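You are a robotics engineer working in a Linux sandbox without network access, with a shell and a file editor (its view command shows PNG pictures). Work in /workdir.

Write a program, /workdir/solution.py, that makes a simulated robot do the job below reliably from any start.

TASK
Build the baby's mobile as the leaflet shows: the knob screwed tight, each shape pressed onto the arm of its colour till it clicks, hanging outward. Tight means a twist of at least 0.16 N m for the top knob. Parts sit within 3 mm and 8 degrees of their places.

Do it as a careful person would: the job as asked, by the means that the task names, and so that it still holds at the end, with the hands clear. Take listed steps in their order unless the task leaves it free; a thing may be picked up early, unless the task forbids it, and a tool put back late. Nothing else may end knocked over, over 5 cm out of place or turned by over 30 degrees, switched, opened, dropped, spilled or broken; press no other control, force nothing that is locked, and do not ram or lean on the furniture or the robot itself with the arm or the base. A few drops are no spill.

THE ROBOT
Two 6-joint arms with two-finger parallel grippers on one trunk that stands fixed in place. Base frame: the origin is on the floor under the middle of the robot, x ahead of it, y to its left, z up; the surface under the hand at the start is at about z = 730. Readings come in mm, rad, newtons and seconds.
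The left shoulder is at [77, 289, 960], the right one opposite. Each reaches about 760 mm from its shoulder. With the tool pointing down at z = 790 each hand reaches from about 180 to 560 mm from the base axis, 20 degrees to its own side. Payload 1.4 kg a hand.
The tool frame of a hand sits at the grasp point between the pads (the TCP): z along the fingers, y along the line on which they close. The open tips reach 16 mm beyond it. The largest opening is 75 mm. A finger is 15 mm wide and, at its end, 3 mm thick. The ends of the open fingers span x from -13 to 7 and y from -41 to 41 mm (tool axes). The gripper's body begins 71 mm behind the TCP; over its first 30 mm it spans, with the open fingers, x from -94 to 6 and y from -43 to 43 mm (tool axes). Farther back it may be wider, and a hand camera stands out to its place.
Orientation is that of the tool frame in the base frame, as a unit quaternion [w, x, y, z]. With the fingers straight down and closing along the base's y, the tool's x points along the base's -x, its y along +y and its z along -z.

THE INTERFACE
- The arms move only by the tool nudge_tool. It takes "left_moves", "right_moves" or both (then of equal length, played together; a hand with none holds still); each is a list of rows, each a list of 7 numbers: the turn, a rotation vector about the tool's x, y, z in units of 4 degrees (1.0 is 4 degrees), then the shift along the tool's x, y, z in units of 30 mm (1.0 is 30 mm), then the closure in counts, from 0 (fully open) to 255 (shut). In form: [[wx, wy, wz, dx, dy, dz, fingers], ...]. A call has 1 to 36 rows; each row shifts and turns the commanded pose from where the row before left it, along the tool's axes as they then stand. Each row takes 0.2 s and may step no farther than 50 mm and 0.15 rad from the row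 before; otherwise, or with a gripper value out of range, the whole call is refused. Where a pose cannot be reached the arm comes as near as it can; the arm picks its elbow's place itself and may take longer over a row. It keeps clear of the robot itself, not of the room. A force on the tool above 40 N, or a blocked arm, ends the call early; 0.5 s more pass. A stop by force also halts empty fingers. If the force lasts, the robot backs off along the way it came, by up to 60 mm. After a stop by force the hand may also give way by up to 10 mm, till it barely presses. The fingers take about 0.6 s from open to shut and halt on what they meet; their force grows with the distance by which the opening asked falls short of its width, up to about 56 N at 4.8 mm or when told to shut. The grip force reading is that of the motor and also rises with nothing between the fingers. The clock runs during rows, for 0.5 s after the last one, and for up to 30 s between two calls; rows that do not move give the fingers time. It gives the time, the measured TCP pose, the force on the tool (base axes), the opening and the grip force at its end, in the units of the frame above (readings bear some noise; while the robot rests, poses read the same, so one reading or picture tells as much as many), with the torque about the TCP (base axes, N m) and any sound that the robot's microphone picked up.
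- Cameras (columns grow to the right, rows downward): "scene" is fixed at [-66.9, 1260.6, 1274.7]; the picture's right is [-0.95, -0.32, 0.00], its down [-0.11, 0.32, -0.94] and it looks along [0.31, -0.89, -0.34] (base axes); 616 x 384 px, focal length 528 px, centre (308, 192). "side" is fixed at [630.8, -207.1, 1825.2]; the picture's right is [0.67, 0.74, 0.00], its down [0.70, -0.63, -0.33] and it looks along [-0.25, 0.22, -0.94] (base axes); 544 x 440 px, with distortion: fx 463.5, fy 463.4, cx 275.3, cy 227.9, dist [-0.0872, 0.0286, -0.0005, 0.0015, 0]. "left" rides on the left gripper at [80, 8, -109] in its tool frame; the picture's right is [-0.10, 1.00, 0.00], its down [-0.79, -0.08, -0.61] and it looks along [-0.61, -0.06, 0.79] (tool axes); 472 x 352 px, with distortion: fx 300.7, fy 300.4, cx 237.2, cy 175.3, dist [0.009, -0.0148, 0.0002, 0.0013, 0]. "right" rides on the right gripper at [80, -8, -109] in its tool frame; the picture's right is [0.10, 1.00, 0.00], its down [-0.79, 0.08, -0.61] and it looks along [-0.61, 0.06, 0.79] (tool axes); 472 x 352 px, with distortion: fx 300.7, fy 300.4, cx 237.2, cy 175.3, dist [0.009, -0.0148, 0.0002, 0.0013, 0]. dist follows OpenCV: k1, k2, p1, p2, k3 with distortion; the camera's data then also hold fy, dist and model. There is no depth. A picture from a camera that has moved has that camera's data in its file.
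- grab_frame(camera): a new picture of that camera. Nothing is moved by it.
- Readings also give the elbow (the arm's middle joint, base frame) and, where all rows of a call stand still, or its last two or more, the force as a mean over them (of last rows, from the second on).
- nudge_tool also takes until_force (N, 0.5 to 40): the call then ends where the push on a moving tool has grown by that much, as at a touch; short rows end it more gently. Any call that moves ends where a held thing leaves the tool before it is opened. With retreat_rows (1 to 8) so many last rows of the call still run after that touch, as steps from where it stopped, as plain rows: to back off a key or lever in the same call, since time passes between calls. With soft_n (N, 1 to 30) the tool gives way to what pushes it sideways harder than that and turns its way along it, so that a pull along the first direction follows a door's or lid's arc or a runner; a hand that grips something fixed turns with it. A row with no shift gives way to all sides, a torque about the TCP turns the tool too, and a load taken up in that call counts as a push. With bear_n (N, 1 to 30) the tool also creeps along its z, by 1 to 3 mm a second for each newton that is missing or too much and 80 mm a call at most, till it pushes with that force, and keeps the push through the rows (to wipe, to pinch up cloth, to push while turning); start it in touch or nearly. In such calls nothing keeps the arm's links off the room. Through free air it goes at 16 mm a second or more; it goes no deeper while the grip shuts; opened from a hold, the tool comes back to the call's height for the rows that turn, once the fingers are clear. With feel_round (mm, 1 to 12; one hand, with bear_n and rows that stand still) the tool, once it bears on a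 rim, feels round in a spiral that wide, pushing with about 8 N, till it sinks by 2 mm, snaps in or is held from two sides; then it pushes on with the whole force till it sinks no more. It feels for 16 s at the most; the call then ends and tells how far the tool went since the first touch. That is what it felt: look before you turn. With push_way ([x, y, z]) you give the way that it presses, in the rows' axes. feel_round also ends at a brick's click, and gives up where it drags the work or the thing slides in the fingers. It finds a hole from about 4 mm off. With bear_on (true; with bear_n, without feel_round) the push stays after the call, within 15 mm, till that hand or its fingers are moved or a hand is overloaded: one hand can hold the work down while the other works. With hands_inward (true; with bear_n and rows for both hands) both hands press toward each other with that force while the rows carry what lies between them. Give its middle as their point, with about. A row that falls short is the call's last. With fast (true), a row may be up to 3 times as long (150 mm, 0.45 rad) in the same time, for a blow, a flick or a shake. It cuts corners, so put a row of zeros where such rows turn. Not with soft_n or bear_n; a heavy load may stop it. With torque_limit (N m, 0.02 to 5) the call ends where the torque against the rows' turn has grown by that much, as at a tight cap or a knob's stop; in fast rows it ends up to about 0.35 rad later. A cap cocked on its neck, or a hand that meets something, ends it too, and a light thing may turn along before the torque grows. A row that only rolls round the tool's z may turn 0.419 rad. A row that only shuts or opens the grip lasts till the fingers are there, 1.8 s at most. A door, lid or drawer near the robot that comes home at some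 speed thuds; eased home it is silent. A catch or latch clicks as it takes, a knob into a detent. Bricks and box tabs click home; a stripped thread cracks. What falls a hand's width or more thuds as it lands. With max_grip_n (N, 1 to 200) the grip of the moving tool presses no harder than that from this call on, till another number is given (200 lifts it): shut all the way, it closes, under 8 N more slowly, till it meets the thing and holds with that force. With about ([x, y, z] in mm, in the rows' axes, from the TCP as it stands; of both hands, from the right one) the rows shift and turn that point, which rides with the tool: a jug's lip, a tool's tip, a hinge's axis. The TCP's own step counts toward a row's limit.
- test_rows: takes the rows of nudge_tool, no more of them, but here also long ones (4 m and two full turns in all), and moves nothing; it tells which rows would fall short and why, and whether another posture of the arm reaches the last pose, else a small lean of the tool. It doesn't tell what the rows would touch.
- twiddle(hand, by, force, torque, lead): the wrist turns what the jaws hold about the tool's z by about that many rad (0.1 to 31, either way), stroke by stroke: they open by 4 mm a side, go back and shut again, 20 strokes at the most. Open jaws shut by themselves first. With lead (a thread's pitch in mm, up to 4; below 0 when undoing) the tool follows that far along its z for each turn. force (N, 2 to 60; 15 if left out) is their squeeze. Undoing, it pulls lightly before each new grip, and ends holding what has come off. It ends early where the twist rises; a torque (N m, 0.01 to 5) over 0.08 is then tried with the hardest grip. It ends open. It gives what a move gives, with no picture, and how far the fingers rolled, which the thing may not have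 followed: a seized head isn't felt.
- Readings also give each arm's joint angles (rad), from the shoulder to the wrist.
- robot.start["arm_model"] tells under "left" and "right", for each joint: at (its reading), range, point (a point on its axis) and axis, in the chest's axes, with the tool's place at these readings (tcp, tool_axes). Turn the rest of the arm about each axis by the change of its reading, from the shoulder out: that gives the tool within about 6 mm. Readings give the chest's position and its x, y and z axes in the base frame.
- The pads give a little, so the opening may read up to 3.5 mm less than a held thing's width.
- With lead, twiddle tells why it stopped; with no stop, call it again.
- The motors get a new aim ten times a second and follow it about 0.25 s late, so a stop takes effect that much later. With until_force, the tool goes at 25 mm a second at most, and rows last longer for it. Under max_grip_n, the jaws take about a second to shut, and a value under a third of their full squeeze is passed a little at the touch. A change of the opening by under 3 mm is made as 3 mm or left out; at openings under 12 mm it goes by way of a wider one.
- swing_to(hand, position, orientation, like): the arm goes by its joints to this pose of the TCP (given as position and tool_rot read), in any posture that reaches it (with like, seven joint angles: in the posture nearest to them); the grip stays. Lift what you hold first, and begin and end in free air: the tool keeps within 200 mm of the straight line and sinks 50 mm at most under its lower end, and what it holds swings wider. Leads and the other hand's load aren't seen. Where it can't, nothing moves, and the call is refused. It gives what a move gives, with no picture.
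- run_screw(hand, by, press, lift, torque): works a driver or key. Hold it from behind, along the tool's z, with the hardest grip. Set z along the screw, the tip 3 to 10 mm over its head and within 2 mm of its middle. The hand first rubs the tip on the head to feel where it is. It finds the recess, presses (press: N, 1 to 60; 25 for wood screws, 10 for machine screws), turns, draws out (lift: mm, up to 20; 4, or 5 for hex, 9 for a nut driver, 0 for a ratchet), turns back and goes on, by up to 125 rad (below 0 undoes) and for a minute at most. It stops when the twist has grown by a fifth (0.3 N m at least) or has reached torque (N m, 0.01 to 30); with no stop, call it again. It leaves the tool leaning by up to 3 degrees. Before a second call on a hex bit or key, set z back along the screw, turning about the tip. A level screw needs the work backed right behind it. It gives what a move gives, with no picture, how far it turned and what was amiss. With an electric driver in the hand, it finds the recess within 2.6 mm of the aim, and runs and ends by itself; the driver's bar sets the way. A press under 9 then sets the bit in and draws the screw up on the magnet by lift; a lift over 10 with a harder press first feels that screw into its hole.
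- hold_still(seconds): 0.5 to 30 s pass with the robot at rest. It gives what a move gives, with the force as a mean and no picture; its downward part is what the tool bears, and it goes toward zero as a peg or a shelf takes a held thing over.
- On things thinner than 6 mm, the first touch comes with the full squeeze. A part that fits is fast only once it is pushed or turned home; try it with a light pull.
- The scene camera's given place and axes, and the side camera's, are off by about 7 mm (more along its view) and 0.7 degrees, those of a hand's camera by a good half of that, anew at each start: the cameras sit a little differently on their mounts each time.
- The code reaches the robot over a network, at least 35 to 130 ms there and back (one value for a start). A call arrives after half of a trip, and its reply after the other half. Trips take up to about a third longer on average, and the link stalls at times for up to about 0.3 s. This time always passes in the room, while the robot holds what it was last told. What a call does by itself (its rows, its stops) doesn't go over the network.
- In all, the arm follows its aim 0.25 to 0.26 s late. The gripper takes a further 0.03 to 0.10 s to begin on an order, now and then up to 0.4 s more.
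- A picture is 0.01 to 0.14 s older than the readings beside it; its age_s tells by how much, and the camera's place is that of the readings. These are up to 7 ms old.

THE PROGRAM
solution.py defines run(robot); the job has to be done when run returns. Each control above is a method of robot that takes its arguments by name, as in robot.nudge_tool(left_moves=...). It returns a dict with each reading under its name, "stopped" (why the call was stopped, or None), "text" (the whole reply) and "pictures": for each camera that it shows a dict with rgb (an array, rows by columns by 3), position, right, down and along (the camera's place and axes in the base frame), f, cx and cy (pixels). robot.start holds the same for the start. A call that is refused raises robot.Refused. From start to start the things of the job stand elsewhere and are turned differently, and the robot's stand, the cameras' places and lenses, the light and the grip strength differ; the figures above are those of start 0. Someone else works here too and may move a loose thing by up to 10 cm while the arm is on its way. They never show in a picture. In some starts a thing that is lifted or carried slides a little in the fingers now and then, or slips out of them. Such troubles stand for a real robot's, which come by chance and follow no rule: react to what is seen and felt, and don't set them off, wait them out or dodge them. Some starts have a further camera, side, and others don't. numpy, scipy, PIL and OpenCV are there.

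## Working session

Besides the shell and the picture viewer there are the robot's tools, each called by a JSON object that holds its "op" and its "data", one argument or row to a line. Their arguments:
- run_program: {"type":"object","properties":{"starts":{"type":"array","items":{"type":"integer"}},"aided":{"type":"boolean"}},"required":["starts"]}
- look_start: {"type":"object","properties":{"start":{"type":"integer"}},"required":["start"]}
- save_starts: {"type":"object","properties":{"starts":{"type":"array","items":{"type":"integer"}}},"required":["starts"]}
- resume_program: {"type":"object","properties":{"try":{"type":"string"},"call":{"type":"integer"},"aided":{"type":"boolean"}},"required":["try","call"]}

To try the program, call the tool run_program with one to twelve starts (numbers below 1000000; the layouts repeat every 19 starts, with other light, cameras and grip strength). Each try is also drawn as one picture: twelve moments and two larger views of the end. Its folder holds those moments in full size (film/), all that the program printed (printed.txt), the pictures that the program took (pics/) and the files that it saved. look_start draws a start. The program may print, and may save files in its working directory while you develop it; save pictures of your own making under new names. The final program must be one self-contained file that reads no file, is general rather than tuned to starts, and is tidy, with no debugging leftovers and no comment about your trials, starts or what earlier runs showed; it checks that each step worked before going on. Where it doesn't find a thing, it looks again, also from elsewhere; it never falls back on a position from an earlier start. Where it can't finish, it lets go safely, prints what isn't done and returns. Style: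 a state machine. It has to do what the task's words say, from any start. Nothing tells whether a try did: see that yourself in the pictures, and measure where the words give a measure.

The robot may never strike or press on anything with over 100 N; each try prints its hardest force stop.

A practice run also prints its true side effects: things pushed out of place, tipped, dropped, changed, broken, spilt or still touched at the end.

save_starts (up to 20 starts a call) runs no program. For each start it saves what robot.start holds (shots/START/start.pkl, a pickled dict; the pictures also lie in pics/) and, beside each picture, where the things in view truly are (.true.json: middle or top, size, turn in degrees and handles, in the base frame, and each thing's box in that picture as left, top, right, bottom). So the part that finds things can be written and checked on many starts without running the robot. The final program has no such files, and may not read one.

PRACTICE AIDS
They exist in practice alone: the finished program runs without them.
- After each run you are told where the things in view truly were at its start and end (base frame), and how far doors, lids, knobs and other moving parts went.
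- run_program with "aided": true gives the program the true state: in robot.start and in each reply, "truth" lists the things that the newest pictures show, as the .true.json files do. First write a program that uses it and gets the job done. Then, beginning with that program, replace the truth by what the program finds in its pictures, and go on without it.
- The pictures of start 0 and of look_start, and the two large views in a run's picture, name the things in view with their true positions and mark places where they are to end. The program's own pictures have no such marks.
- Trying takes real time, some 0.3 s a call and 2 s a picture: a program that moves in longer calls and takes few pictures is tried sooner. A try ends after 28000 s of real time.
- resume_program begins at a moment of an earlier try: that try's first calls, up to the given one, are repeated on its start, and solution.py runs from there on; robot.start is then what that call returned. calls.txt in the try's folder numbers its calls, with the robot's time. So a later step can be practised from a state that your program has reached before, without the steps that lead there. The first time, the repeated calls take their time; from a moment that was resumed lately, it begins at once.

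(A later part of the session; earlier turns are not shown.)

```bash
cd /workdir && for f in dev/cal2.py dev/km2.py dev/km3.py dev/sh.py dev/sh1.py dev/b1.py dev/e2.py dev/e3.py crops.py mont.py tr.py; do echo "#### $f"; cat $f; done
```

```text
#### dev/cal2.py
exec(open('/workdir/dev/cal1.py').read())
import scipy.linalg as sl
def skew(X):
    Z=np.zeros(len(X));return np.stack([np.stack([Z,-X[:,2],X[:,1]],1),np.stack([X[:,2],Z,-X[:,0]],1),np.stack([-X[:,1],X[:,0],Z],1)],1)
def bundle(pics,OBJ,G,free,build,iters=(1.2,1,.8,.8,.8),campri=(30,.2),gsig=2.,verbose=True):
    """pics: list of Pic with .objs = list of keys into OBJ ; OBJ[key]=dict(m=modelname,T=,T0=,sig=6 sigmas[,hand])"""
    keys=list(OBJ);G0=dict(G);bias=np.zeros(2)
    for sig in iters:
        M=build(G);dV={}
        for g in free:
            M2=build({**G,g:G[g]+1e-3});dV[g]={k:(M2[k].verts-M[k].verts)*1e3 for k in M if np.abs(M2[k].verts-M[k].verts).max()>0}
        ng=len(free)+2;no=6*len(keys);n=ng+no+6*len(pics);H=np.zeros((n,n));b=np.zeros(n);allr=[]
        for a,p in enumerate(pics):
            objs=[(M[OBJ[k]['m']],OBJ[k]['T']) for k in p.objs];ms=measure(p,objs,sig);c0=ng+no+6*a;pr=[];p.H=np.zeros((6,6))
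            for k,(m,T),e in zip(p.objs,objs,ms):
                if e is None or len(e[0])==0: continue
                i,U,N,W,sil=e;Tc=inv(p.T)@T;X=ap(Tc,m.points[i])
                s,Pf=profile(p.im,U,N,1.5,3);lum=np.tanh((Pf[:,0].mean(1)-Pf[:,1].mean(1))/30)
                r=np.sum((p.px(X)-U)*N,1)+bias[0]*lum+bias[1]*sil;z=X[:,2]
                D=p.f*np.stack([N[:,0]/z,N[:,1]/z,-(N[:,0]*X[:,0]+N[:,1]*X[:,1])/z**2],1);Do=D@Tc[:3,:3]
                J=np.zeros((len(i),ng+12));J[:,ng-2]=lum;J[:,ng-1]=sil
                for j,g in enumerate(free):
                    d=dV[g].get(OBJ[k]['m'])
                    if d is not None: J[:,j]=np.sum(Do*(d[m.ends[i,0]]*(1-m.part[i,None])+d[m.ends[i,1]]*m.part[i,None]),1)
                J[:,ng:ng+3]=Do;J[:,ng+3:ng+6]=np.cross(m.points[i],Do);J[:,ng+6:ng+9]=-D;J[:,ng+9:]=-np.cross(X,D)
                w=W**2/(1+(r/(.4*sig))**2)/.5**2;o0=ng+6*keys.index(k);ix=np.r_[:ng,o0:o0+6,c0:c0+6]
                h=J.T@(J*w[:,None]);H[np.ix_(ix,ix)]+=h;b[ix]+=J.T@(w*r);pr.append(r);p.H+=h[-6:,-6:]
            p.res=np.median(np.abs(np.concatenate(pr))) if pr else 9;allr+=pr
            w=1/np.repeat(campri,3)**2;H[c0:c0+6,c0:c0+6]+=np.diag(w);b[c0:c0+6]+=w*ln(inv(getattr(p,'Tp',p.T0))@p.T)
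        for j,g in enumerate(free): H[j,j]+=1/gsig**2;b[j]+=(G[g]-G0[g])/gsig**2
        H[ng-2,ng-2]+=1;H[ng-1,ng-1]+=1e9
        for a,k in enumerate(keys):
            o=OBJ[k];o0=ng+6*a;w=1/np.array(o['sig'])**2;H[o0:o0+6,o0:o0+6]+=np.diag(w);b[o0:o0+6]+=w*ln(inv(o['T0'])@o['T'])
        x=-sl.solve(H,b,assume_a='pos')
        for j,g in enumerate(free): G[g]+=x[j]
        bias+=x[ng-2:ng]
        for a,k in enumerate(keys): OBJ[k]['T']=OBJ[k]['T']@ex(x[ng+6*a:][:6])
        for a,p in enumerate(pics): p.T=p.T@ex(x[ng+no+6*a:][:6])
        if verbose: print(sig,round(np.median(np.abs(np.concatenate(allr))),3),bias,end=' | ')
    print(); print({g:round(float(G[g]),2) for g in free})
def addscene(p,tag,OBJ,M):
    p.objs=[]
    for n,(k,T) in scene2(p.o,M).items():
        key=(tag,n,tuple(np.round(T[:2,3])))
        if key not in OBJ: OBJ[key]=dict(m=k,T=T.copy(),T0=T,sig=[.02,.1,.1,.005,1e-4,1e-4] if k=='mast' else [.1,.1,.02,1e-4,1e-4,.005])
        p.objs.append(key)
        if k=='board':
            for j in range(6):
                Tp=T@T4([POST[j][0],POST[j][1],9],np.eye(3));key=(tag,'post',j)
                if key not in OBJ: OBJ[key]=dict(m='post',T=Tp.copy(),T0=Tp,sig=[2,2,.02,1e-4,1e-4,1e-4])
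                p.objs.append(key)
POST=[(x,y) for y in (-30,100) for x in (225,305,385)]
_models=models
def models(G):
    M=_models(G);g=type('G',(),G)
    M['board']=Model([(box(-460+g.fi,460-g.fi,-170+g.fi,170-g.fi,8.9,9),'green')],10)
    return M
G.update(px=105,fi=3)
#### dev/km2.py
exec(open('dev/cal0.py').read())
from scipy.optimize import least_squares
D=pickle.load(open('dev/km.pkl','rb'))
def axes(side,q):
    s=SG[side];psi=-s*q[0];u=np.array([np.cos(psi),np.sin(psi),0]);n=np.array([-u[1],u[0],0])
    Dd=lambda a:np.sin(a)*u+np.cos(a)*EZ
    ph=q[1]+q[2]+q[3];d=Dd(ph);e=Dd(ph+np.pi/2);B=np.array([60,300*s,960.]);S=B+20*u;E=S+L2*Dd(q[1]);J=E+L3*Dd(q[1]+q[2]-B3);W=J+74*d
    z=-s*n*np.cos(q[4])+d*np.sin(q[4])
    return np.array([B,S,E,J,W,W]),np.array([-s*EZ,n,n,n,-s*e,-s*z])
def grav(side,q):
    P,A=axes(side,q);p,R=fk(side,q);W=P[4]
    ms=[(1.4,(P[1]+P[2])/2,1),(1.0,(P[2]+P[3])/2,2),(.47,(P[3]+W)/2,3),(.4,W,4),(.6,W+70*R[:,2],5)]
    return np.array([sum(m*np.cross(c-P[j],-9.81*EZ)@A[j] for m,c,k in ms if k>=j)/1000 for j in range(6)])
def fit(key,terms,show=False):
    d=D[key];side=key[1];Mt=T4(*camT(side))
    for e in d:
        e['g']=grav(side,e['q']);e['e']=e['qc']-e['q']
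        Cv=np.linalg.inv(e['H']+np.eye(6)*1e-6)*2+np.diag([.2,.2,.2,.0005,.0005,.0005])**2;e['W']=np.linalg.cholesky(np.linalg.inv(Cv)).T
    feats={'off':lambda e:np.ones(6),'g':lambda e:e['g'],'sg':lambda e:np.tanh(e['g']/.05),'q':lambda e:e['q']-[0,.5,1.5,.8,1.57,0],'e':lambda e:np.tanh(e['e']/.003),'sin':lambda e:np.sin(e['q']),'cos':lambda e:np.cos(e['q']),'s2':lambda e:np.sin(2*e['q']),'c2':lambda e:np.cos(2*e['q'])}
    tt=[t for t in terms if t in feats];F=np.array([[feats[t](e) for t in tt] for e in d])
    def pose(x,k,e):
        dq=(x[18:].reshape(-1,6)*F[k]).sum(0);B=T4([60,300*SG[side],960],np.eye(3))
        return B@ex(x[6:12])@inv(B)@T4(*fk(side,e['q']+dq))@Mt@ex(x[:6])
    pri=np.r_[[4]*3,[.03]*3,([3]*3+[.02]*3) if 'base' in terms else [1e-5]*6,[1]*6,[.1]*6*len(tt)]
    def res(x): return np.concatenate([e['W']@ln(inv(e['T'])@pose(x,k,e)) for k,e in enumerate(d)]+[x/pri])
    s=least_squares(res,np.zeros(len(pri)),loss='soft_l1',f_scale=2,x_scale=np.minimum(pri,1),max_nfev=12);x=s.x
    E=np.array([ln(inv(e['T'])@pose(x,k,e)) for k,e in enumerate(d)])*[1,1,1,57.3,57.3,57.3]
    print(key,terms,'chi',round(np.median(np.abs(s.fun[:6*len(d)]))*1.48,2),'res',np.median(np.abs(E),0)*1.48)
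    if show:
        print('   mount',x[:6]*[1,1,1,57.3,57.3,57.3],'base',x[6:12]*[1,1,1,57.3,57.3,57.3])
        for t,v in zip(tt,x[18:].reshape(-1,6)): print('   ',t,np.degrees(v))
    return x,E
if __name__=='__main__':
  for key in [('start13','left'),('start3','right')]:
    for terms in (['off'],['off','g'],['off','q'],['off','e'],['off','base'],['off','g','e'],['off','sin','cos']): fit(key,terms)
    fit(key,['off','g','sg','q','e','base'],True)
#### dev/km3.py
exec(open('dev/km2.py').read().split("def fit(")[0])
feats={'off':lambda e:np.ones(6),'g':lambda e:e['g'],'sg':lambda e:np.tanh(e['g']/.03)*[0,0,0,1,1,1],'q':lambda e:e['q']-[0,.5,1.5,.8,1.57,0],'e':lambda e:np.tanh(e['e']/.002),'el':lambda e:e['e']*50,'sin':lambda e:np.sin(e['q']),'cos':lambda e:np.cos(e['q']),'s2':lambda e:np.sin(2*e['q']),'c2':lambda e:np.cos(2*e['q']),'q2':lambda e:(e['q']-[0,.5,1.5,.8,1.57,0])**2}
def fit(key,terms,show=False):
    d=D[key];side=key[1];Mt=T4(*camT(side))
    for e in d:
        e['g']=grav(side,e['q']);e['e']=e['qc']-e['q']
        Cv=np.linalg.inv(e['H']+np.eye(6)*1e-6)*2+np.diag([.2,.2,.2,.0005,.0005,.0005])**2;e['W']=np.linalg.cholesky(np.linalg.inv(Cv)).T
    tt=[t for t in terms if t in feats];F=np.array([[feats[t](e) for t in tt] for e in d]);B=T4([60,300*SG[side],960],np.eye(3))
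    pri=np.r_[[4]*3,[.03]*3,([3]*3+[.02]*3) if 'base' in terms else [1e-5]*6,[3 if 'len' in terms else 1e-5]*4,[.01 if 'bend' in terms else 1e-7]*6,[.1]*6*len(tt)];x=np.zeros(len(pri))
    for it in range(10):
        H=np.diag(1/pri**2);b=x/pri**2;E=[];Z=[];Q=[]
        for k,e in enumerate(d):
            q=e['q']+(x[22:].reshape(-1,6)*F[k]).sum(0);P,A=axes(side,q);Tb=B@ex(x[6:12])@inv(B);T=T4(*fk(side,q))
            dirs=np.array([unit(P[2]-P[1]),unit(P[3]-P[2]),unit(P[4]-P[3]),A[1]]);T[:3,3]+=x[12:16]@dirs
            T=T@Mt@ex(x[:6]);R=T[:3,:3];c=T[:3,3]
            tw=lambda a,p:np.r_[R.T@np.cross(a,c-p),R.T@a]
            Jq=np.stack([tw(A[j],P[j]) for j in range(6)],1)
            Jb=np.stack([np.r_[R.T@a,0,0,0] for a in np.eye(3)]+[tw(a,B[:3,3]) for a in np.eye(3)],1)
            Jx=np.stack([tw(dirs[0],P[1]),tw(np.cross(dirs[0],A[1]),P[1]),tw(dirs[1],P[2]),tw(np.cross(dirs[1],A[1]),P[2]),tw(dirs[2],P[3]),tw(np.cross(A[4],A[5]),P[4])],1)
            J=np.hstack([np.eye(6),Jb,np.stack([np.r_[R.T@a,0,0,0] for a in dirs],1),Jx]+[Jq*f for f in F[k]])
            r=ln(inv(e['T'])@Tb@T@ex(Jx@x[16:22]));z=e['W']@r;w=1/(1+z@z/24);WJ=e['W']@J;H+=w*WJ.T@WJ;b+=w*WJ.T@z;E.append(r);Z.append(z);Q.append(np.linalg.solve(Jq,r))
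        x-=np.linalg.solve(H,b)
    E=np.array(E)*[1,1,1,57.3,57.3,57.3];sd=np.sqrt(np.diag(np.linalg.inv(H)))
    print(key,terms,'chi',round(np.median(np.abs(Z))*1.48,2),'res',np.median(np.abs(E),0)*1.48)
    if show:
        print('   mount',x[:6]*[1,1,1,57.3,57.3,57.3],'base',x[6:12]*[1,1,1,57.3,57.3,57.3],'len',x[12:16],'bend',x[16:22]*57.3)
        for t,v,s in zip(tt,x[22:].reshape(-1,6),sd[22:].reshape(-1,6)): print('   ',t,np.degrees(v),'+-',np.degrees(s))
    return x,E,np.array(Q)
if __name__=='__main__':
  for key in [('start13','left'),('start3','right')]:
    for terms in ([],['g'],['q'],['e'],['len'],['bend'],['g','e'],['g','e','q'],['g','e','sg'],['g','e','sin','cos'],['g','e','s2','c2'],['g','e','len','bend']): fit(key,['off','base']+terms)
  for key in D: fit(key,['off','g','q','e','base'],True)
#### dev/sh.py
exec(open('dev/km3.py').read().split("if __name__")[0])
exec(open('dev/cal2.py').read())
def calib(key):
    terms=['off','g','e','base'];x,_,_=fit(key,terms);side=key[1];B=T4([60,300*SG[side],960],np.eye(3));Mt=T4(*camT(side))
    def f(p):
        r=p.read;q=ik(side,np.array(r[side+'_position']),q2R(r[side+'_tool_rot']));e=dict(q=q,g=grav(side,q),e=ik(side,p.prev[2],p.prev[3])-q)
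        dq=(x[22:].reshape(-1,6)*[feats[t](e) for t in terms[:3]]).sum(0)
        return B@ex(x[6:12])@inv(B)@T4(*fk(side,q+dq))@Mt@ex(x[:6])
    return f
def star(n,R,r,zc):
    a=np.arange(2*n)*np.pi/n;k=np.where(np.arange(2*n)%2,r,R);return np.c_[k*np.sin(a),zc+k*np.cos(a)]
def outline(name,G):
    if name in OUT:
        o=np.array(OUT[name],float)
        return o+np.array([[G.get(f'{name}{i}y',0),G.get(f'{name}{i}z',0)] for i in range(len(o))])
    if name=='star': return star(5,G['sR'],G['sr'],G['sz'])
    if name=='sun': return star(10,G['uR'],G['ur'],G['uz'])
    if name=='heart':
        t=np.arange(28)*2*np.pi/28;return np.c_[G['hw']*np.sin(t)**3,G['hz']+G['hs']*(13*np.cos(t)-5*np.cos(2*t)-2*np.cos(3*t)-np.cos(4*t))]
OUT={'moon':[(0,-27),(18,-38),(22,-55),(12,-74),(-5,-79),(-19,-72),(-3,-68),(4,-55),(-2,-43),(-15,-33)],'cloud':[(28,-55),(20,-42),(0,-34),(-20,-42),(-28,-55),(-20,-64),(20,-64)],'fish':[(28,-48),(15,-36),(0,-34),(-15,-43),(-28,-36),(-28,-60),(-15,-53),(0,-63),(15,-60)]}
SH=dict(star='yellow',sun='orange',heart='pink',moon='purple',cloud='blue',fish='teal')
YZX=np.array([[0,0,1],[1,0,0],[0,1,0.]])
def shapes(G):
    g=type('G',(),G);M=models(G)
    for n,c in SH.items():
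        M[n]=Model([(loft([ring(18,0,g.cr),ring(18,g.ch,g.cr)]),c),(box(4,g.bx,-g.bw,g.bw,g.b0,g.b1),c),(box(g.s0,g.s1,-g.sw,g.sw,-46 if n!='moon' else -33,g.b0+1),c),(placed(prism(outline(n,G),g.p0,g.p1),turn=YZX),c)])
    return M
G,_,_=pickle.load(open('dev/b1.pkl','rb'))
G.update(cr=8,ch=14,bx=24,bw=3.5,b0=7,b1=13.8,s0=18,s1=23.8,sw=2.8,p0=17.5,p1=24,sR=27.9,sr=12.5,sz=-53.4,uR=27,ur=21,uz=-53,hw=26,hs=1.55,hz=-50)
def silscore(pics,m,T,c):
    s=0
    for p in pics:
        X=ap(inv(p.T)@T,m.verts)
        if X[:,2].min()<20: continue
        u=p.px(X);im=np.zeros((p.h,p.w),np.uint8)
        for f in np.round(u[m.faces]*8).astype(np.int32): cv2.fillConvexPoly(im,f,1,shift=3)
        s+=p.score[c][im>0].sum()
    return s
#### dev/sh1.py
exec(open('dev/sh.py').read())
from scipy.optimize import minimize
f=calib(('start13','right'));P=load('003_start13');P={i:p for i,p in P.items() if p.side=='right'}
for p in P.values():
    p.T=f(p);p.Tp=p.T.copy();L=labels(p);p.score={c:cv2.GaussianBlur(np.where(L==COLOURS.index(c),1.,np.where(L==COLOURS.index('green'),-1,-.5)),(0,0),1.5) for c in SH.values()}
M=shapes(G);OBJ={}
for n,c in SH.items():
    pics=[p for p in P.values() if p.o['tag'].endswith(n)];t=[t for t in pics[0].o['truth'] if t['name'].endswith(n)][0];m=M[n]
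    print(n,[[x['yaw'] for x in p.o['truth'] if x['name'].endswith(n)][0] for p in pics])
    def pose(v,base): R=Rz(v[3])@Ry(v[4])@Rx(v[5])@base;return T4(np.array(t['centre'])+v[:3]-R@m.middle,R)
    base=Ry(-73) if n in('star','sun','heart') else Ry(90) if n=='moon' else Ry(5)
    use=pics[-4:] if n=='fish' else pics[::2]
    y=max(range(0,360,15),key=lambda y:silscore(use,m,pose(np.array([0,0,0,y,0,0.]),base),c))
    x0=np.array([0,0,0,y,0,0.]);s=minimize(lambda v:-silscore(use,m,pose(v,base),c),x0,method='Nelder-Mead',options=dict(initial_simplex=np.vstack([x0,x0+np.eye(6)*4]),maxfev=250))
    T=pose(s.x,base);print(s.x,T[:3,3]);OBJ[n]=dict(m=n,T=T,T0=T.copy(),sig=[5,5,5,.2,.2,.2])
pickle.dump(OBJ,open('dev/sh1.pkl','wb'))
def rect(p,T,x,k=5):
    y,z=np.meshgrid(np.arange(-35,35,1/k),np.arange(20,-85,-1/k));X=np.stack([np.full(y.size,x),y.ravel(),z.ravel()],1)
    u=p.px(ap(inv(p.T)@T,X)).reshape(*y.shape,2).astype(np.float32);im=cv2.remap(np.ascontiguousarray(p.raw[...,::-1]),u,None,cv2.INTER_CUBIC)
    for a in range(-30,31,10):
        for b in range(-80,20,10): cv2.circle(im,((a+35)*k,(20-b)*k),2 if a and b%50 else 4,(255,255,255),-1)
    return im
ims=[]
for n,i,x in (('star',74,24),('sun',94,24),('heart',82,24),('moon',106,17.5),('moon',104,17.5),('cloud',118,24),('cloud',128,24),('fish',144,24),('fish',114,24),('fish',140,24)):
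    im=rect(P[i],OBJ[n]['T'],x);o=outline(n,G);cv2.polylines(im,[np.c_[(o[:,0]+35)*5,(20-o[:,1])*5].astype(np.int32)],True,(255,255,0));ims.append(im)
mont(ims,'v/a.png',5)
#### dev/b1.py
exec(open('dev/cal2.py').read())
M=models(G);OBJ={};pics=[]
for run in ('004_start13','004_start3','004_start18'):
  P=load(run);C=pickle.load(open(f'dev/{run}.cam','rb'))
  for i,p in P.items():
    p.T=C[i][0];p.id=(run,i)
    if C[i][1][0]<.6: addscene(p,run[4:],OBJ,M);pics.append(p)
P=load('003_start13')
for i,p in P.items():
    if p.side=='left' and i<54:
        r=fitall(p,M);p.id=('003_start13',i)
        if r[0]<.6: addscene(p,'start13',OBJ,M);pics.append(p)
free='fh fc br bc sa sc sd ml pa pl tr ha aw ah hub px pr qr qh qpr qph fi ma dr fr'.split()
bundle(pics,OBJ,G,free,models,(2,2,1.2,1,.8,.8,.8,.8))
for k,o in OBJ.items():
    if k[1]=='post': print(k[2],ln(inv(o['T0'])@o['T'])[:2],end='; ')
pickle.dump((G,OBJ,{p.id:(p.T,p.H,p.res) for p in pics}),open('dev/b1.pkl','wb'))
M=models(G);D={p.id:p for p in pics}
k=[('003_start13',i) for i in (3,9,19,33,39,49)]
mont([draw(D[i],[(M[OBJ[k]['m']],OBJ[k]['T']) for k in D[i].objs],2.5,(130,0,340,190)) for i in k if i in D],'v/a.png',3)
#### dev/e2.py
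def run(robot):
    L=Arm(robot,'left'); R=Arm(robot,'right'); L.v=R.v=False
    T=truth(robot.start)
    def orbit(A,name,target,specs,zmin):
        for dist,yaw,pitch in specs:
            psi=np.degrees(np.arctan2(target[1]-300*SG[A.side],target[0]-60))
            p,B=A.view(target,dist,yaw+psi,pitch)
            while min(p[2]-25,(p+B@[80,0,-109])[2]-35)<zmin:
                dist+=5; p,B=A.view(target,dist,yaw+psi,pitch)
            q=ik(A.side,p,B)
            if margin(q)<0.03 or (p+B@[80,0,-109])[0]<190 or p[0]>600: print('skip',name,dist,yaw,pitch); continue
            A.goj(p,B,still=1); A.pic(); LOG[-1][4]['tag']=name; print(len(LOG),name,dist,yaw,pitch)
    c=lambda n:np.array(T[n]['centre'])
    R.goj([250,-400,1000],DOWN)
    sp=[(150,0,-15),(150,0,25),(150,-60,15),(150,60,15),(150,-90,0),(150,90,0)]
    orbit(L,'foot',c('weighted foot'),sp,790)
    orbit(L,'mast',c('mobile mast')+[0,-70,0],sp,790)
    orbit(L,'mast',c('mobile mast')+[0,40,0],sp[:3],790)
    orbit(L,'arm',c('orange and purple arm'),sp,770)
    orbit(L,'pin',c('orange and purple arm')+[0,-100,0],sp,770)
    orbit(L,'disc',c('hub disc'),sp[:4],770)
    orbit(L,'knob',c('top knob'),sp+[(120,0,45)],770)
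    L.goj([250,400,1000],DOWN)
    for n in ('yellow hanging star','pink hanging heart','orange hanging sun','purple hanging moon','blue hanging cloud','teal hanging fish'):
        orbit(R,n,c(n),sp+[(130,0,45),(130,-45,45),(130,45,45)],850)
    R.goj([300,-300,1000],DOWN)
    # gripper portraits
    R.goj([330,-40,930],Rz(30)@DOWN); 
    for yaw in (0,90):
        R.goj([330,-60,900],Rz(yaw)@DOWN)
        p,B=L.view(R.p+R.R@[-30,0,-60],300,-70,60)
        print(L.goj(p,B) is None); L.pic(); LOG[-1][4]['tag']='grip'
    dump()
#### dev/e3.py
PTS=np.array([[0,40,16],[0,-40,16],[-94,45,-71],[-94,-45,-71],[6,80,-80],[6,-80,-80],[-94,80,-80],[-94,-80,-80],[95,0,-109],[80,0,-90],[-44,0,-200],[-44,0,-166]],float)
def okpose(A,p,B):
    X=p+PTS@B.T
    return X[:,2].min()>865 and X[:,0].min()>170 and X[:,0].max()<590 and margin(ik(A.side,p,B))>0.05
def run(robot):
    L=Arm(robot,'left'); R=Arm(robot,'right'); L.v=R.v=False
    T=truth(robot.start); rng=np.random.default_rng(int(abs(T['top knob']['centre'][0])))
    c=lambda n:np.array(T[n]['centre'])
    park={'left':([200,480,1000],DOWN),'right':([200,-480,1000],DOWN)}
    for A,O in ((L,R),(R,L)):
        O.goj(*park[O.side]); n=0
        tg=[c('weighted foot')*.5+c('mobile mast')*.5+[0,60*SG[A.side],0],c('weighted foot')+[0,50*SG[A.side],0]]+([c('orange and purple arm')+[0,-50,0]] if A is L else [])
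        while n<36:
            t=tg[n%len(tg)]+rng.normal(0,20,3)*[1,1,0]
            p,B=A.view(t,rng.uniform(250,400),rng.uniform(-180,180),rng.uniform(-25,55),row=100)
            B=B@Rz(rng.uniform(-30,30)); t0,C=camT(A.side); p=t-B@C@unit([0,-.25,1])*rng.uniform(250,400)-B@t0
            if not okpose(A,p,B): continue
            q=ik(A.side,p,B);q0=ik(A.side,A.p,A.R)
            if n and not all(okpose(A,*fk(A.side,q0+(q-q0)*k/10)) for k in range(1,10)): continue
            A.goq(q,still=1); A.pic(); n+=1
            if n%9==0:
                for sgn in (1,-1):
                    dq=sgn*0.09*np.array([1,-1,1,-1,1,1])*rng.choice([-1,1],6) if sgn>0 else -dq
                    if margin(q+dq)>0: A.goq(q+dq); A.goq(q,still=1); A.pic()
    dump()
#### crops.py
import sys,pickle,cv2,numpy as np
from mont import mont
def crops(run,idx,out,cols,scale,box=(140,0,340,170)):
    L=pickle.load(open(f'runs/{run}/log.pkl','rb'))
    ims=[]
    for i in idx:
        e=L[i-1]; im=e[4]['pictures'][e[1]]['rgb'][box[1]:box[3],box[0]:box[2],::-1]
        ims.append(np.ascontiguousarray(im))
    mont(ims,out,cols,scale,idx)
if __name__=='__main__':
    box=tuple(map(int,sys.argv[5].split(',')))
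    crops(sys.argv[1],[int(a) for a in sys.argv[6:]],sys.argv[2],int(sys.argv[3]),float(sys.argv[4]),box)
#### mont.py
import sys,cv2,numpy as np
def mont(files,out,cols=2,scale=1.0,labels=None):
    ims=[cv2.imread(f) if isinstance(f,str) else f for f in files]
    ims=[cv2.resize(i,None,fx=scale,fy=scale,interpolation=cv2.INTER_CUBIC) for i in ims]
    h=max(i.shape[0] for i in ims); w=max(i.shape[1] for i in ims)
    rows=(len(ims)+cols-1)//cols
    M=np.zeros((rows*h,cols*w,3),np.uint8)
    for k,i in enumerate(ims):
        r,c=divmod(k,cols); M[r*h:r*h+i.shape[0],c*w:c*w+i.shape[1]]=i
        lab = labels[k] if labels else (files[k][-30:] if isinstance(files[k],str) else str(k))
        cv2.putText(M,str(lab),(c*w+3,r*h+14),0,0.45,(0,255,255),1)
    cv2.imwrite(out,M)
if __name__=='__main__':
    mont(sys.argv[4:],sys.argv[1],int(sys.argv[2]),float(sys.argv[3]))
#### tr.py
import json,glob,sys
for s in map(int,sys.argv[1:]):
    T={}
    for f in glob.glob(f'shots/{s}/pics/*.true.json'):
        for t in json.load(open(f))['things']:
            if 'yaw' in t: T[t['name']]=t
            else: print('   ',t)
    print('start',s, '|', '; '.join(f"{n.split()[0][:3]}{n.split()[-1][:4]} {int(t['centre'][0])},{int(t['centre'][1])},{int(t['centre'][2])} y{int(t['yaw'])} t{t['tilt']}" for n,t in sorted(T.items(),key=lambda x:('hanging' in x[0],x[0]))))
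```

View /workdir/start0/pics/000_scene.png

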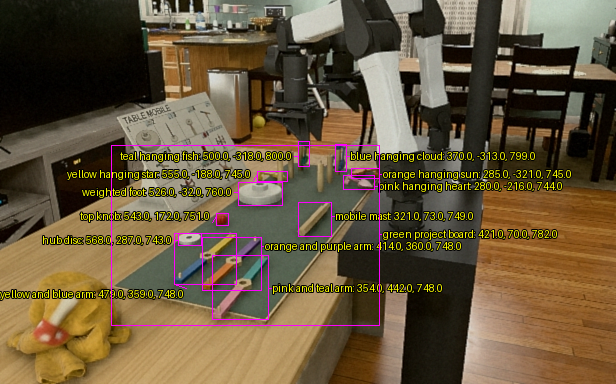

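View /workdir/start0/pics/000_side.png

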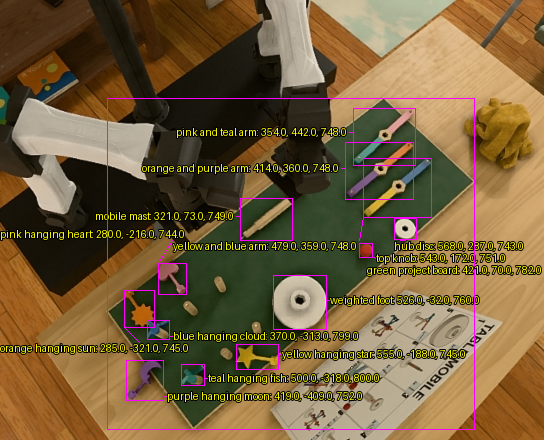

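```bash
cd /workdir && python3 -c "
import pickle,numpy as np
from mont import mont
L=pickle.load(open('runs/003_start13/log.pkl','rb'))
idx=[i for i,e in enumerate(L) if e[0]=='pic' and e[4].get('tag')=='grip']
print(idx)
ims=[np.ascontiguousarray((255*(L[i][4]['pictures'][L[i][1]]['rgb'][...,::-1]/255.)**.55).astype(np.uint8)) for i in idx+[2,72] if L[i][0]=='pic']
mont(ims,'v/a.png',2,1.8)
"
```

```text
[148, 151]
```

View /workdir/v/a.png

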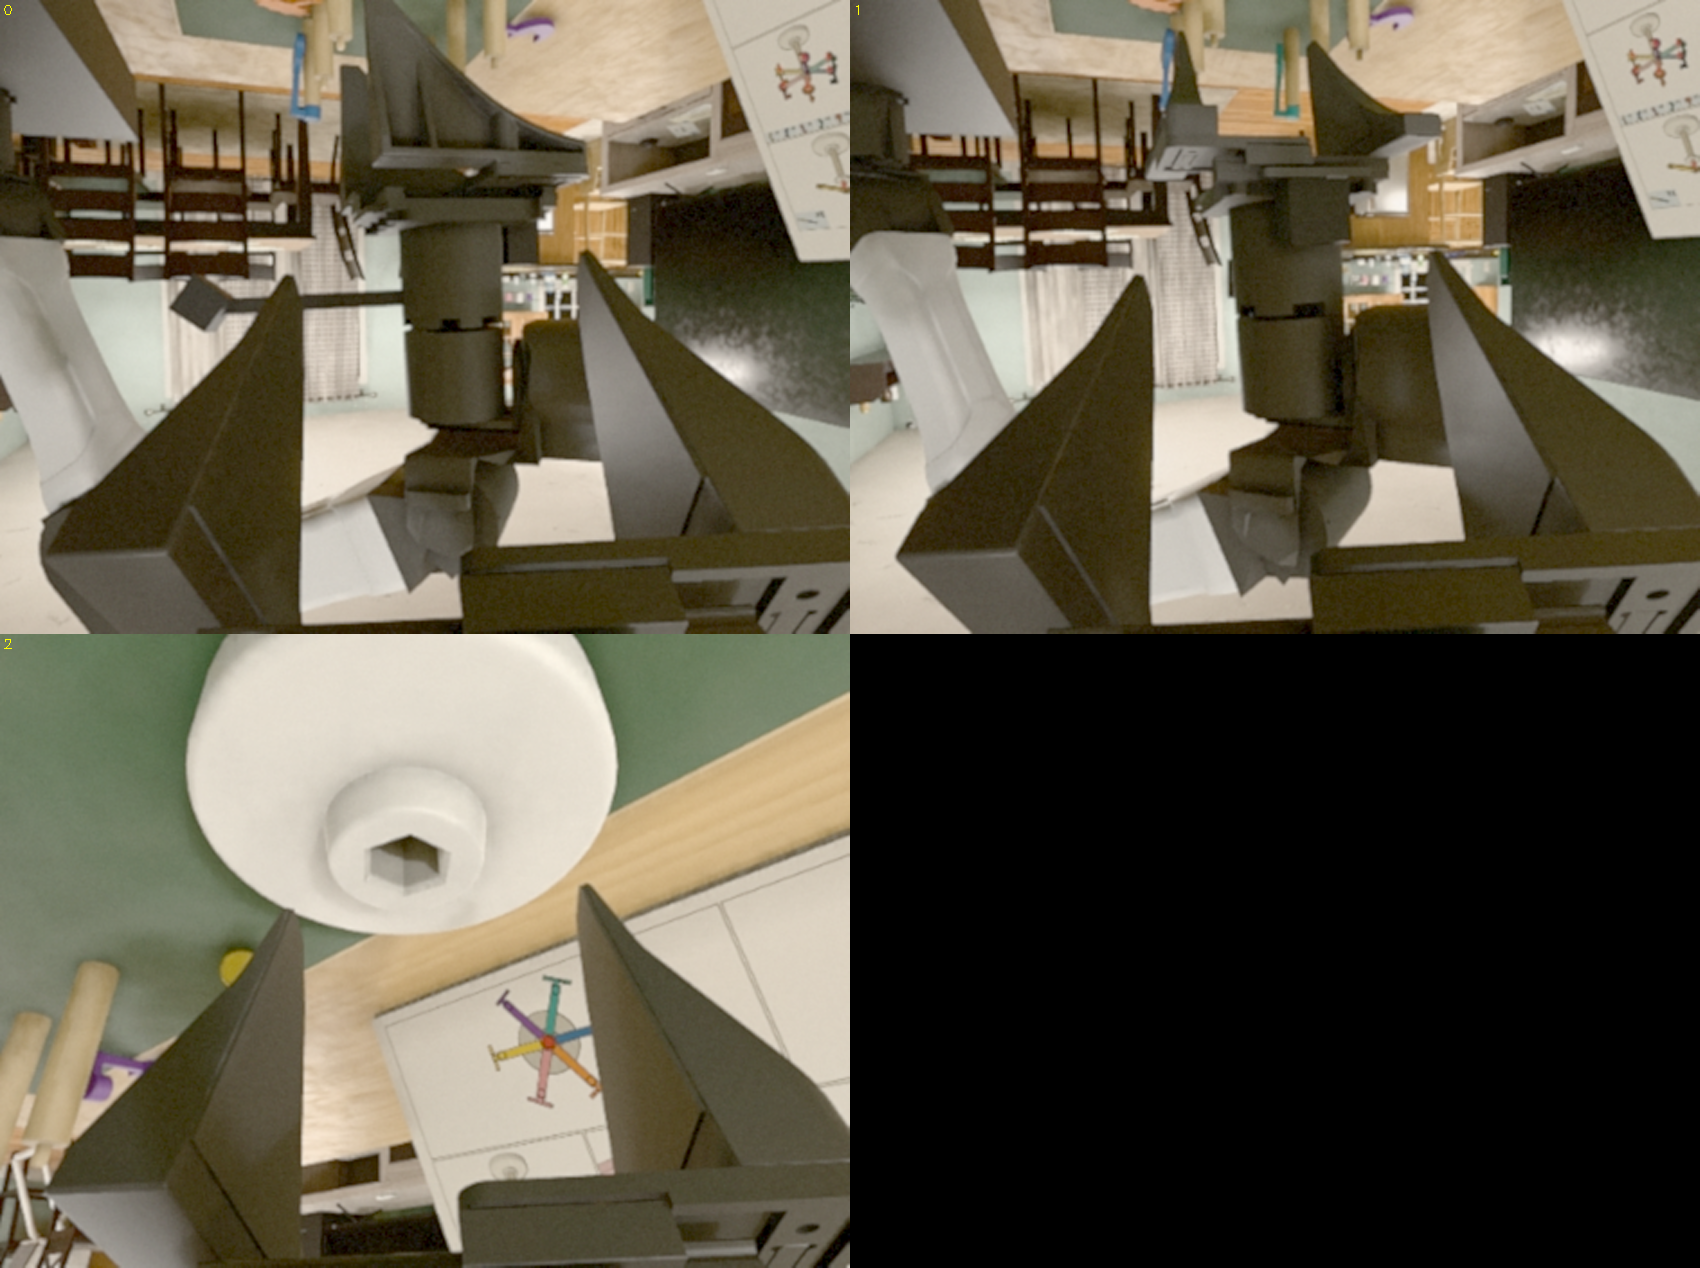

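```bash
cd /workdir && cat > dev/e5.py <<'E'
def look(A,eye,target,rolls=range(0,360,15)):
    best=None
    for r in rolls:
        t,C=camT(A.side);a=unit(np.array(target,float)-eye);ray=C@unit([0,-.22,1])
        R=Rot.align_vectors([a],[ray])[0].as_matrix();R=rv(a*np.radians(r))@R;p=eye-R@t
        m=margin(ik(A.side,p,R))
        if p[2]>830 and (best is None or m>best[0]): best=(m,p,R)
    return best
def run(robot):
    L=Arm(robot,'left'); R=Arm(robot,'right'); L.v=R.v=False
    T=truth(robot.start)
    def tag(t): LOG[-1][4]['tag']=t; LOG[-1][4]['both']=LOG[-2][4]
    L.goj([300,300,1000],DOWN);R.goj([300,-300,1000],DOWN)
    for A in (L,R):
        A.goj([330,330*SG[A.side],1100],Ry(-140)@DOWN) 
        for g in (0,60,120,180,220,255,0):
            A.g=g;A.send([],still=5);A.pic();tag('own')
        for yaw,pos in ((180,[330,200,1000]),(180,[330,100,1000]),(130,[330,150,1000]),(-130,[330,300,1000])):
            A.goj([300,300*SG[A.side],1000],DOWN)
            pos=np.array(pos)*[1,SG[A.side],1]
            if A.goj(pos,Rz(yaw*SG[A.side]*.5)@Ry(-10)@DOWN): A.pic();tag('stand')
        A.goj([300,300*SG[A.side],1000],DOWN)
    for g in (0,255):
      for B in (DOWN,Rz(90)@DOWN,Rz(-90)@DOWN,Rz(45)@DOWN,Rz(180)@DOWN,Rz(90)@Ry(-80)@DOWN,Ry(-80)@DOWN):
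        R.g=g;c=np.array([340,-110,990.]);p=c-B@[-30,0,-50]
        if margin(ik('right',p,B))<0: print('no',B);continue
        R.goj(p,B,still=3)
        for eye in ([340,170,990],[300,130,1130]) if g==0 else ([340,170,990],):
            b=look(L,np.array(eye,float),c);L.goj(b[1],b[2],still=1);L.pic();tag('grip')
        L.goj([300,300,1000],DOWN)
    dump()
E
cat dev/base1.py dev/e5.py > solution.py
```

```text
(no output)
```

{"op": "run_program", "data": {
  "starts": [13],
  "aided": true
}}

```text
start 13: the program ran to its end; ended at 195 s after 102 calls; force stops 0; side effects: none; picture: runs/007_start13/film.png
truly, at the start (base frame, mm): weighted foot middle [476.0, 2.0, 760.0], turned -75.0 degrees; mobile mast middle [275.0, 15.0, 749.0], turned 117.0 degrees; hub disc middle [514.0, 302.0, 743.0], turned -123.0 degrees; yellow and blue arm middle [425.0, 305.0, 748.0], turned -90.0 degrees; pink and teal arm middle [292.0, 289.0, 748.0], turned 92.0 degrees; orange and purple arm middle [360.0, 305.0, 748.0], turned 90.0 degrees; top knob middle [573.0, 376.0, 742.0], turned -78.0 degrees; yellow hanging star middle [531.0, -163.0, 743.0], turned -15.0 degrees; blue hanging cloud middle [335.0, -370.0, 799.0], turned 0.0 degrees; pink hanging heart middle [249.0, -204.0, 744.0], turned -118.0 degrees; teal hanging fish middle [465.0, -370.0, 800.0], turned 0.0 degrees; orange hanging sun middle [316.0, -292.0, 745.0], turned -112.0 degrees; purple hanging moon middle [557.0, -309.0, 753.0], turned 0.0 degrees; green project board middle [375.0, 15.0, 782.0], turned -90.0 degrees; baby mobile leaflet middle [716.0, 59.0, 863.0], turned -91.0 degrees
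truly, at the end (base frame, mm): weighted foot middle [476.0, 2.0, 760.0], turned -75.0 degrees; mobile mast middle [275.0, 15.0, 749.0], turned 117.0 degrees; hub disc middle [514.0, 302.0, 743.0], turned -123.0 degrees; yellow and blue arm middle [425.0, 305.0, 748.0], turned -90.0 degrees; pink and teal arm middle [292.0, 289.0, 748.0], turned 92.0 degrees; orange and purple arm middle [360.0, 305.0, 748.0], turned 90.0 degrees; top knob middle [573.0, 376.0, 742.0], turned -78.0 degrees; yellow hanging star middle [531.0, -163.0, 743.0], turned -15.0 degrees; blue hanging cloud middle [335.0, -370.0, 799.0], turned 0.0 degrees; pink hanging heart middle [249.0, -204.0, 744.0], turned -118.0 degrees; teal hanging fish middle [465.0, -370.0, 800.0], turned 0.0 degrees; orange hanging sun middle [316.0, -292.0, 745.0], turned -112.0 degrees; purple hanging moon middle [557.0, -309.0, 753.0], turned 0.0 degrees; green project board middle [375.0, 15.0, 782.0], turned -90.0 degrees; baby mobile leaflet middle [716.0, 59.0, 863.0], turned -91.0 degrees
unreachable [330, 330, 1100] [-0.23  0.55  3.12 -2.98  1.43  0.18]
unreachable [ 330  100 1000] [0.6  0.25 1.45 1.55 1.71 2.18]
unreachable [330, -330, 1100] [-0.23  0.55  3.12 -2.98  1.43  0.18]
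unreachable [ 330 -100 1000] [0.6  0.25 1.45 1.55 1.71 2.18]
no [[-0.  1.  0.]
 [ 1.  0.  0.]
 [ 0.  0. -1.]]
no [[ 1. -0.  0.]
 [-0. -1.  0.]
 [ 0.  0. -1.]]
no [[-0.  1.  0.]
 [ 1.  0.  0.]
 [ 0.  0. -1.]]
no [[ 1. -0.  0.]
 [-0. -1.  0.]
 [ 0.  0. -1.]]
```

```bash
cd /workdir && export OMP_NUM_THREADS=1 && cat > dev/g1.py <<'E'
exec(open('dev/sh.py').read())
def calib2(key):
    terms=['off','g','base'];x,_,_=fit(key,terms);side=key[1];B=T4([60,300*SG[side],960],np.eye(3));Mt=T4(*camT(side))
    def f(r):
        q=ik(side,np.array(r[side+'_position']),q2R(r[side+'_tool_rot']));e=dict(q=q,g=grav(side,q))
        dq=(x[22:].reshape(-1,6)*[feats[t](e) for t in terms[:2]]).sum(0)
        return B@ex(x[6:12])@inv(B)@T4(*fk(side,q+dq))
    return f,Mt@ex(x[:6])
CAL={s:calib2(('start13',s)) for s in SG}
P=load('007_start13')
for i,p in P.items():
    r=p.o['both'];p.tool={s:CAL[s][0](r) for s in SG};p.T=p.tool[p.side]@CAL[p.side][1];p.op={s:r[s+'_opening'] for s in SG}
gam=lambda p:np.ascontiguousarray((255*(p.raw[...,::-1]/255.)**.5).astype(np.uint8))
if __name__=='__main__':
    for s in SG: print(ln(inv(T4(*camT(s)))@CAL[s][1])*[1,1,1,57,57,57])
    for i,p in P.items(): print(i,p.o['tag'],p.side,p.op,(inv(p.tool['right'])@p.T)[:3,3].round() if p.o['tag']=='grip' else '')
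    k=[i for i,p in P.items() if p.o['tag']=='grip']
    mont([gam(P[i])[0:230,110:370] for i in k],'v/a.png',5,1.4,k)
    k=[i for i,p in P.items() if p.o['tag']!='grip']
    mont([gam(P[i]) for i in k],'v/b.png',5,.75,k)
E
python3 dev/g1.py
```

```text
('start13', 'left') ['off', 'g', 'base'] chi 2.29 res [0.64 0.82 0.6  0.16 0.16 0.14]
('start13', 'right') ['off', 'g', 'base'] chi 2.49 res [0.53 0.81 0.71 0.14 0.13 0.16]
[-1.48 -3.22  0.34 -0.38 -0.11  0.43]
[ 1.2   1.16 -1.87  0.05  0.54 -0.32]
4 own left {'left': 74.9, 'right': 74.9} 
6 own left {'left': 56.9, 'right': 74.9} 
8 own left {'left': 40.0, 'right': 74.9} 
10 own left {'left': 22.0, 'right': 74.9} 
12 own left {'left': 10.1, 'right': 74.9} 
14 own left {'left': 0.0, 'right': 74.9} 
16 own left {'left': 74.9, 'right': 74.9} 
19 stand left {'left': 74.9, 'right': 74.9} 
23 stand left {'left': 74.9, 'right': 74.9} 
26 stand left {'left': 74.9, 'right': 74.9} 
29 own right {'left': 74.9, 'right': 74.9} 
31 own right {'left': 74.9, 'right': 56.9} 
33 own right {'left': 74.9, 'right': 40.0} 
35 own right {'left': 74.9, 'right': 22.0} 
37 own right {'left': 74.9, 'right': 10.1} 
39 own right {'left': 74.9, 'right': 0.0} 
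41 own right {'left': 74.9, 'right': 74.9} 
44 stand right {'left': 74.9, 'right': 74.9} 
48 stand right {'left': 74.9, 'right': 74.9} 
51 stand right {'left': 74.9, 'right': 74.9} 
55 grip left {'left': 74.9, 'right': 74.9} [-33. 289. -42.]
57 grip left {'left': 74.9, 'right': 74.9} [   1.  244. -178.]
61 grip left {'left': 74.9, 'right': 74.9} [-320.    6.  -43.]
63 grip left {'left': 74.9, 'right': 74.9} [-276.   38. -180.]
67 grip left {'left': 74.9, 'right': 74.9} [-233.  205.  -42.]
69 grip left {'left': 74.9, 'right': 74.9} [-180.  198. -178.]
73 grip left {'left': 74.9, 'right': 74.9} [-78.  14. 233.]
75 grip left {'left': 74.9, 'right': 74.9} [-207.   43.  166.]
79 grip left {'left': 74.9, 'right': 74.9} [-44. 287. -58.]
81 grip left {'left': 74.9, 'right': 74.9} [-170.  236. -115.]
85 grip left {'left': 74.9, 'right': 0.0} [-25. 295. -42.]
89 grip left {'left': 74.9, 'right': 0.0} [-321.    7.  -44.]
93 grip left {'left': 74.9, 'right': 0.0} [-235.  206.  -42.]
97 grip left {'left': 74.9, 'right': 0.0} [-80.  16. 235.]
101 grip left {'left': 74.9, 'right': 0.0} [-45. 291. -58.]
```

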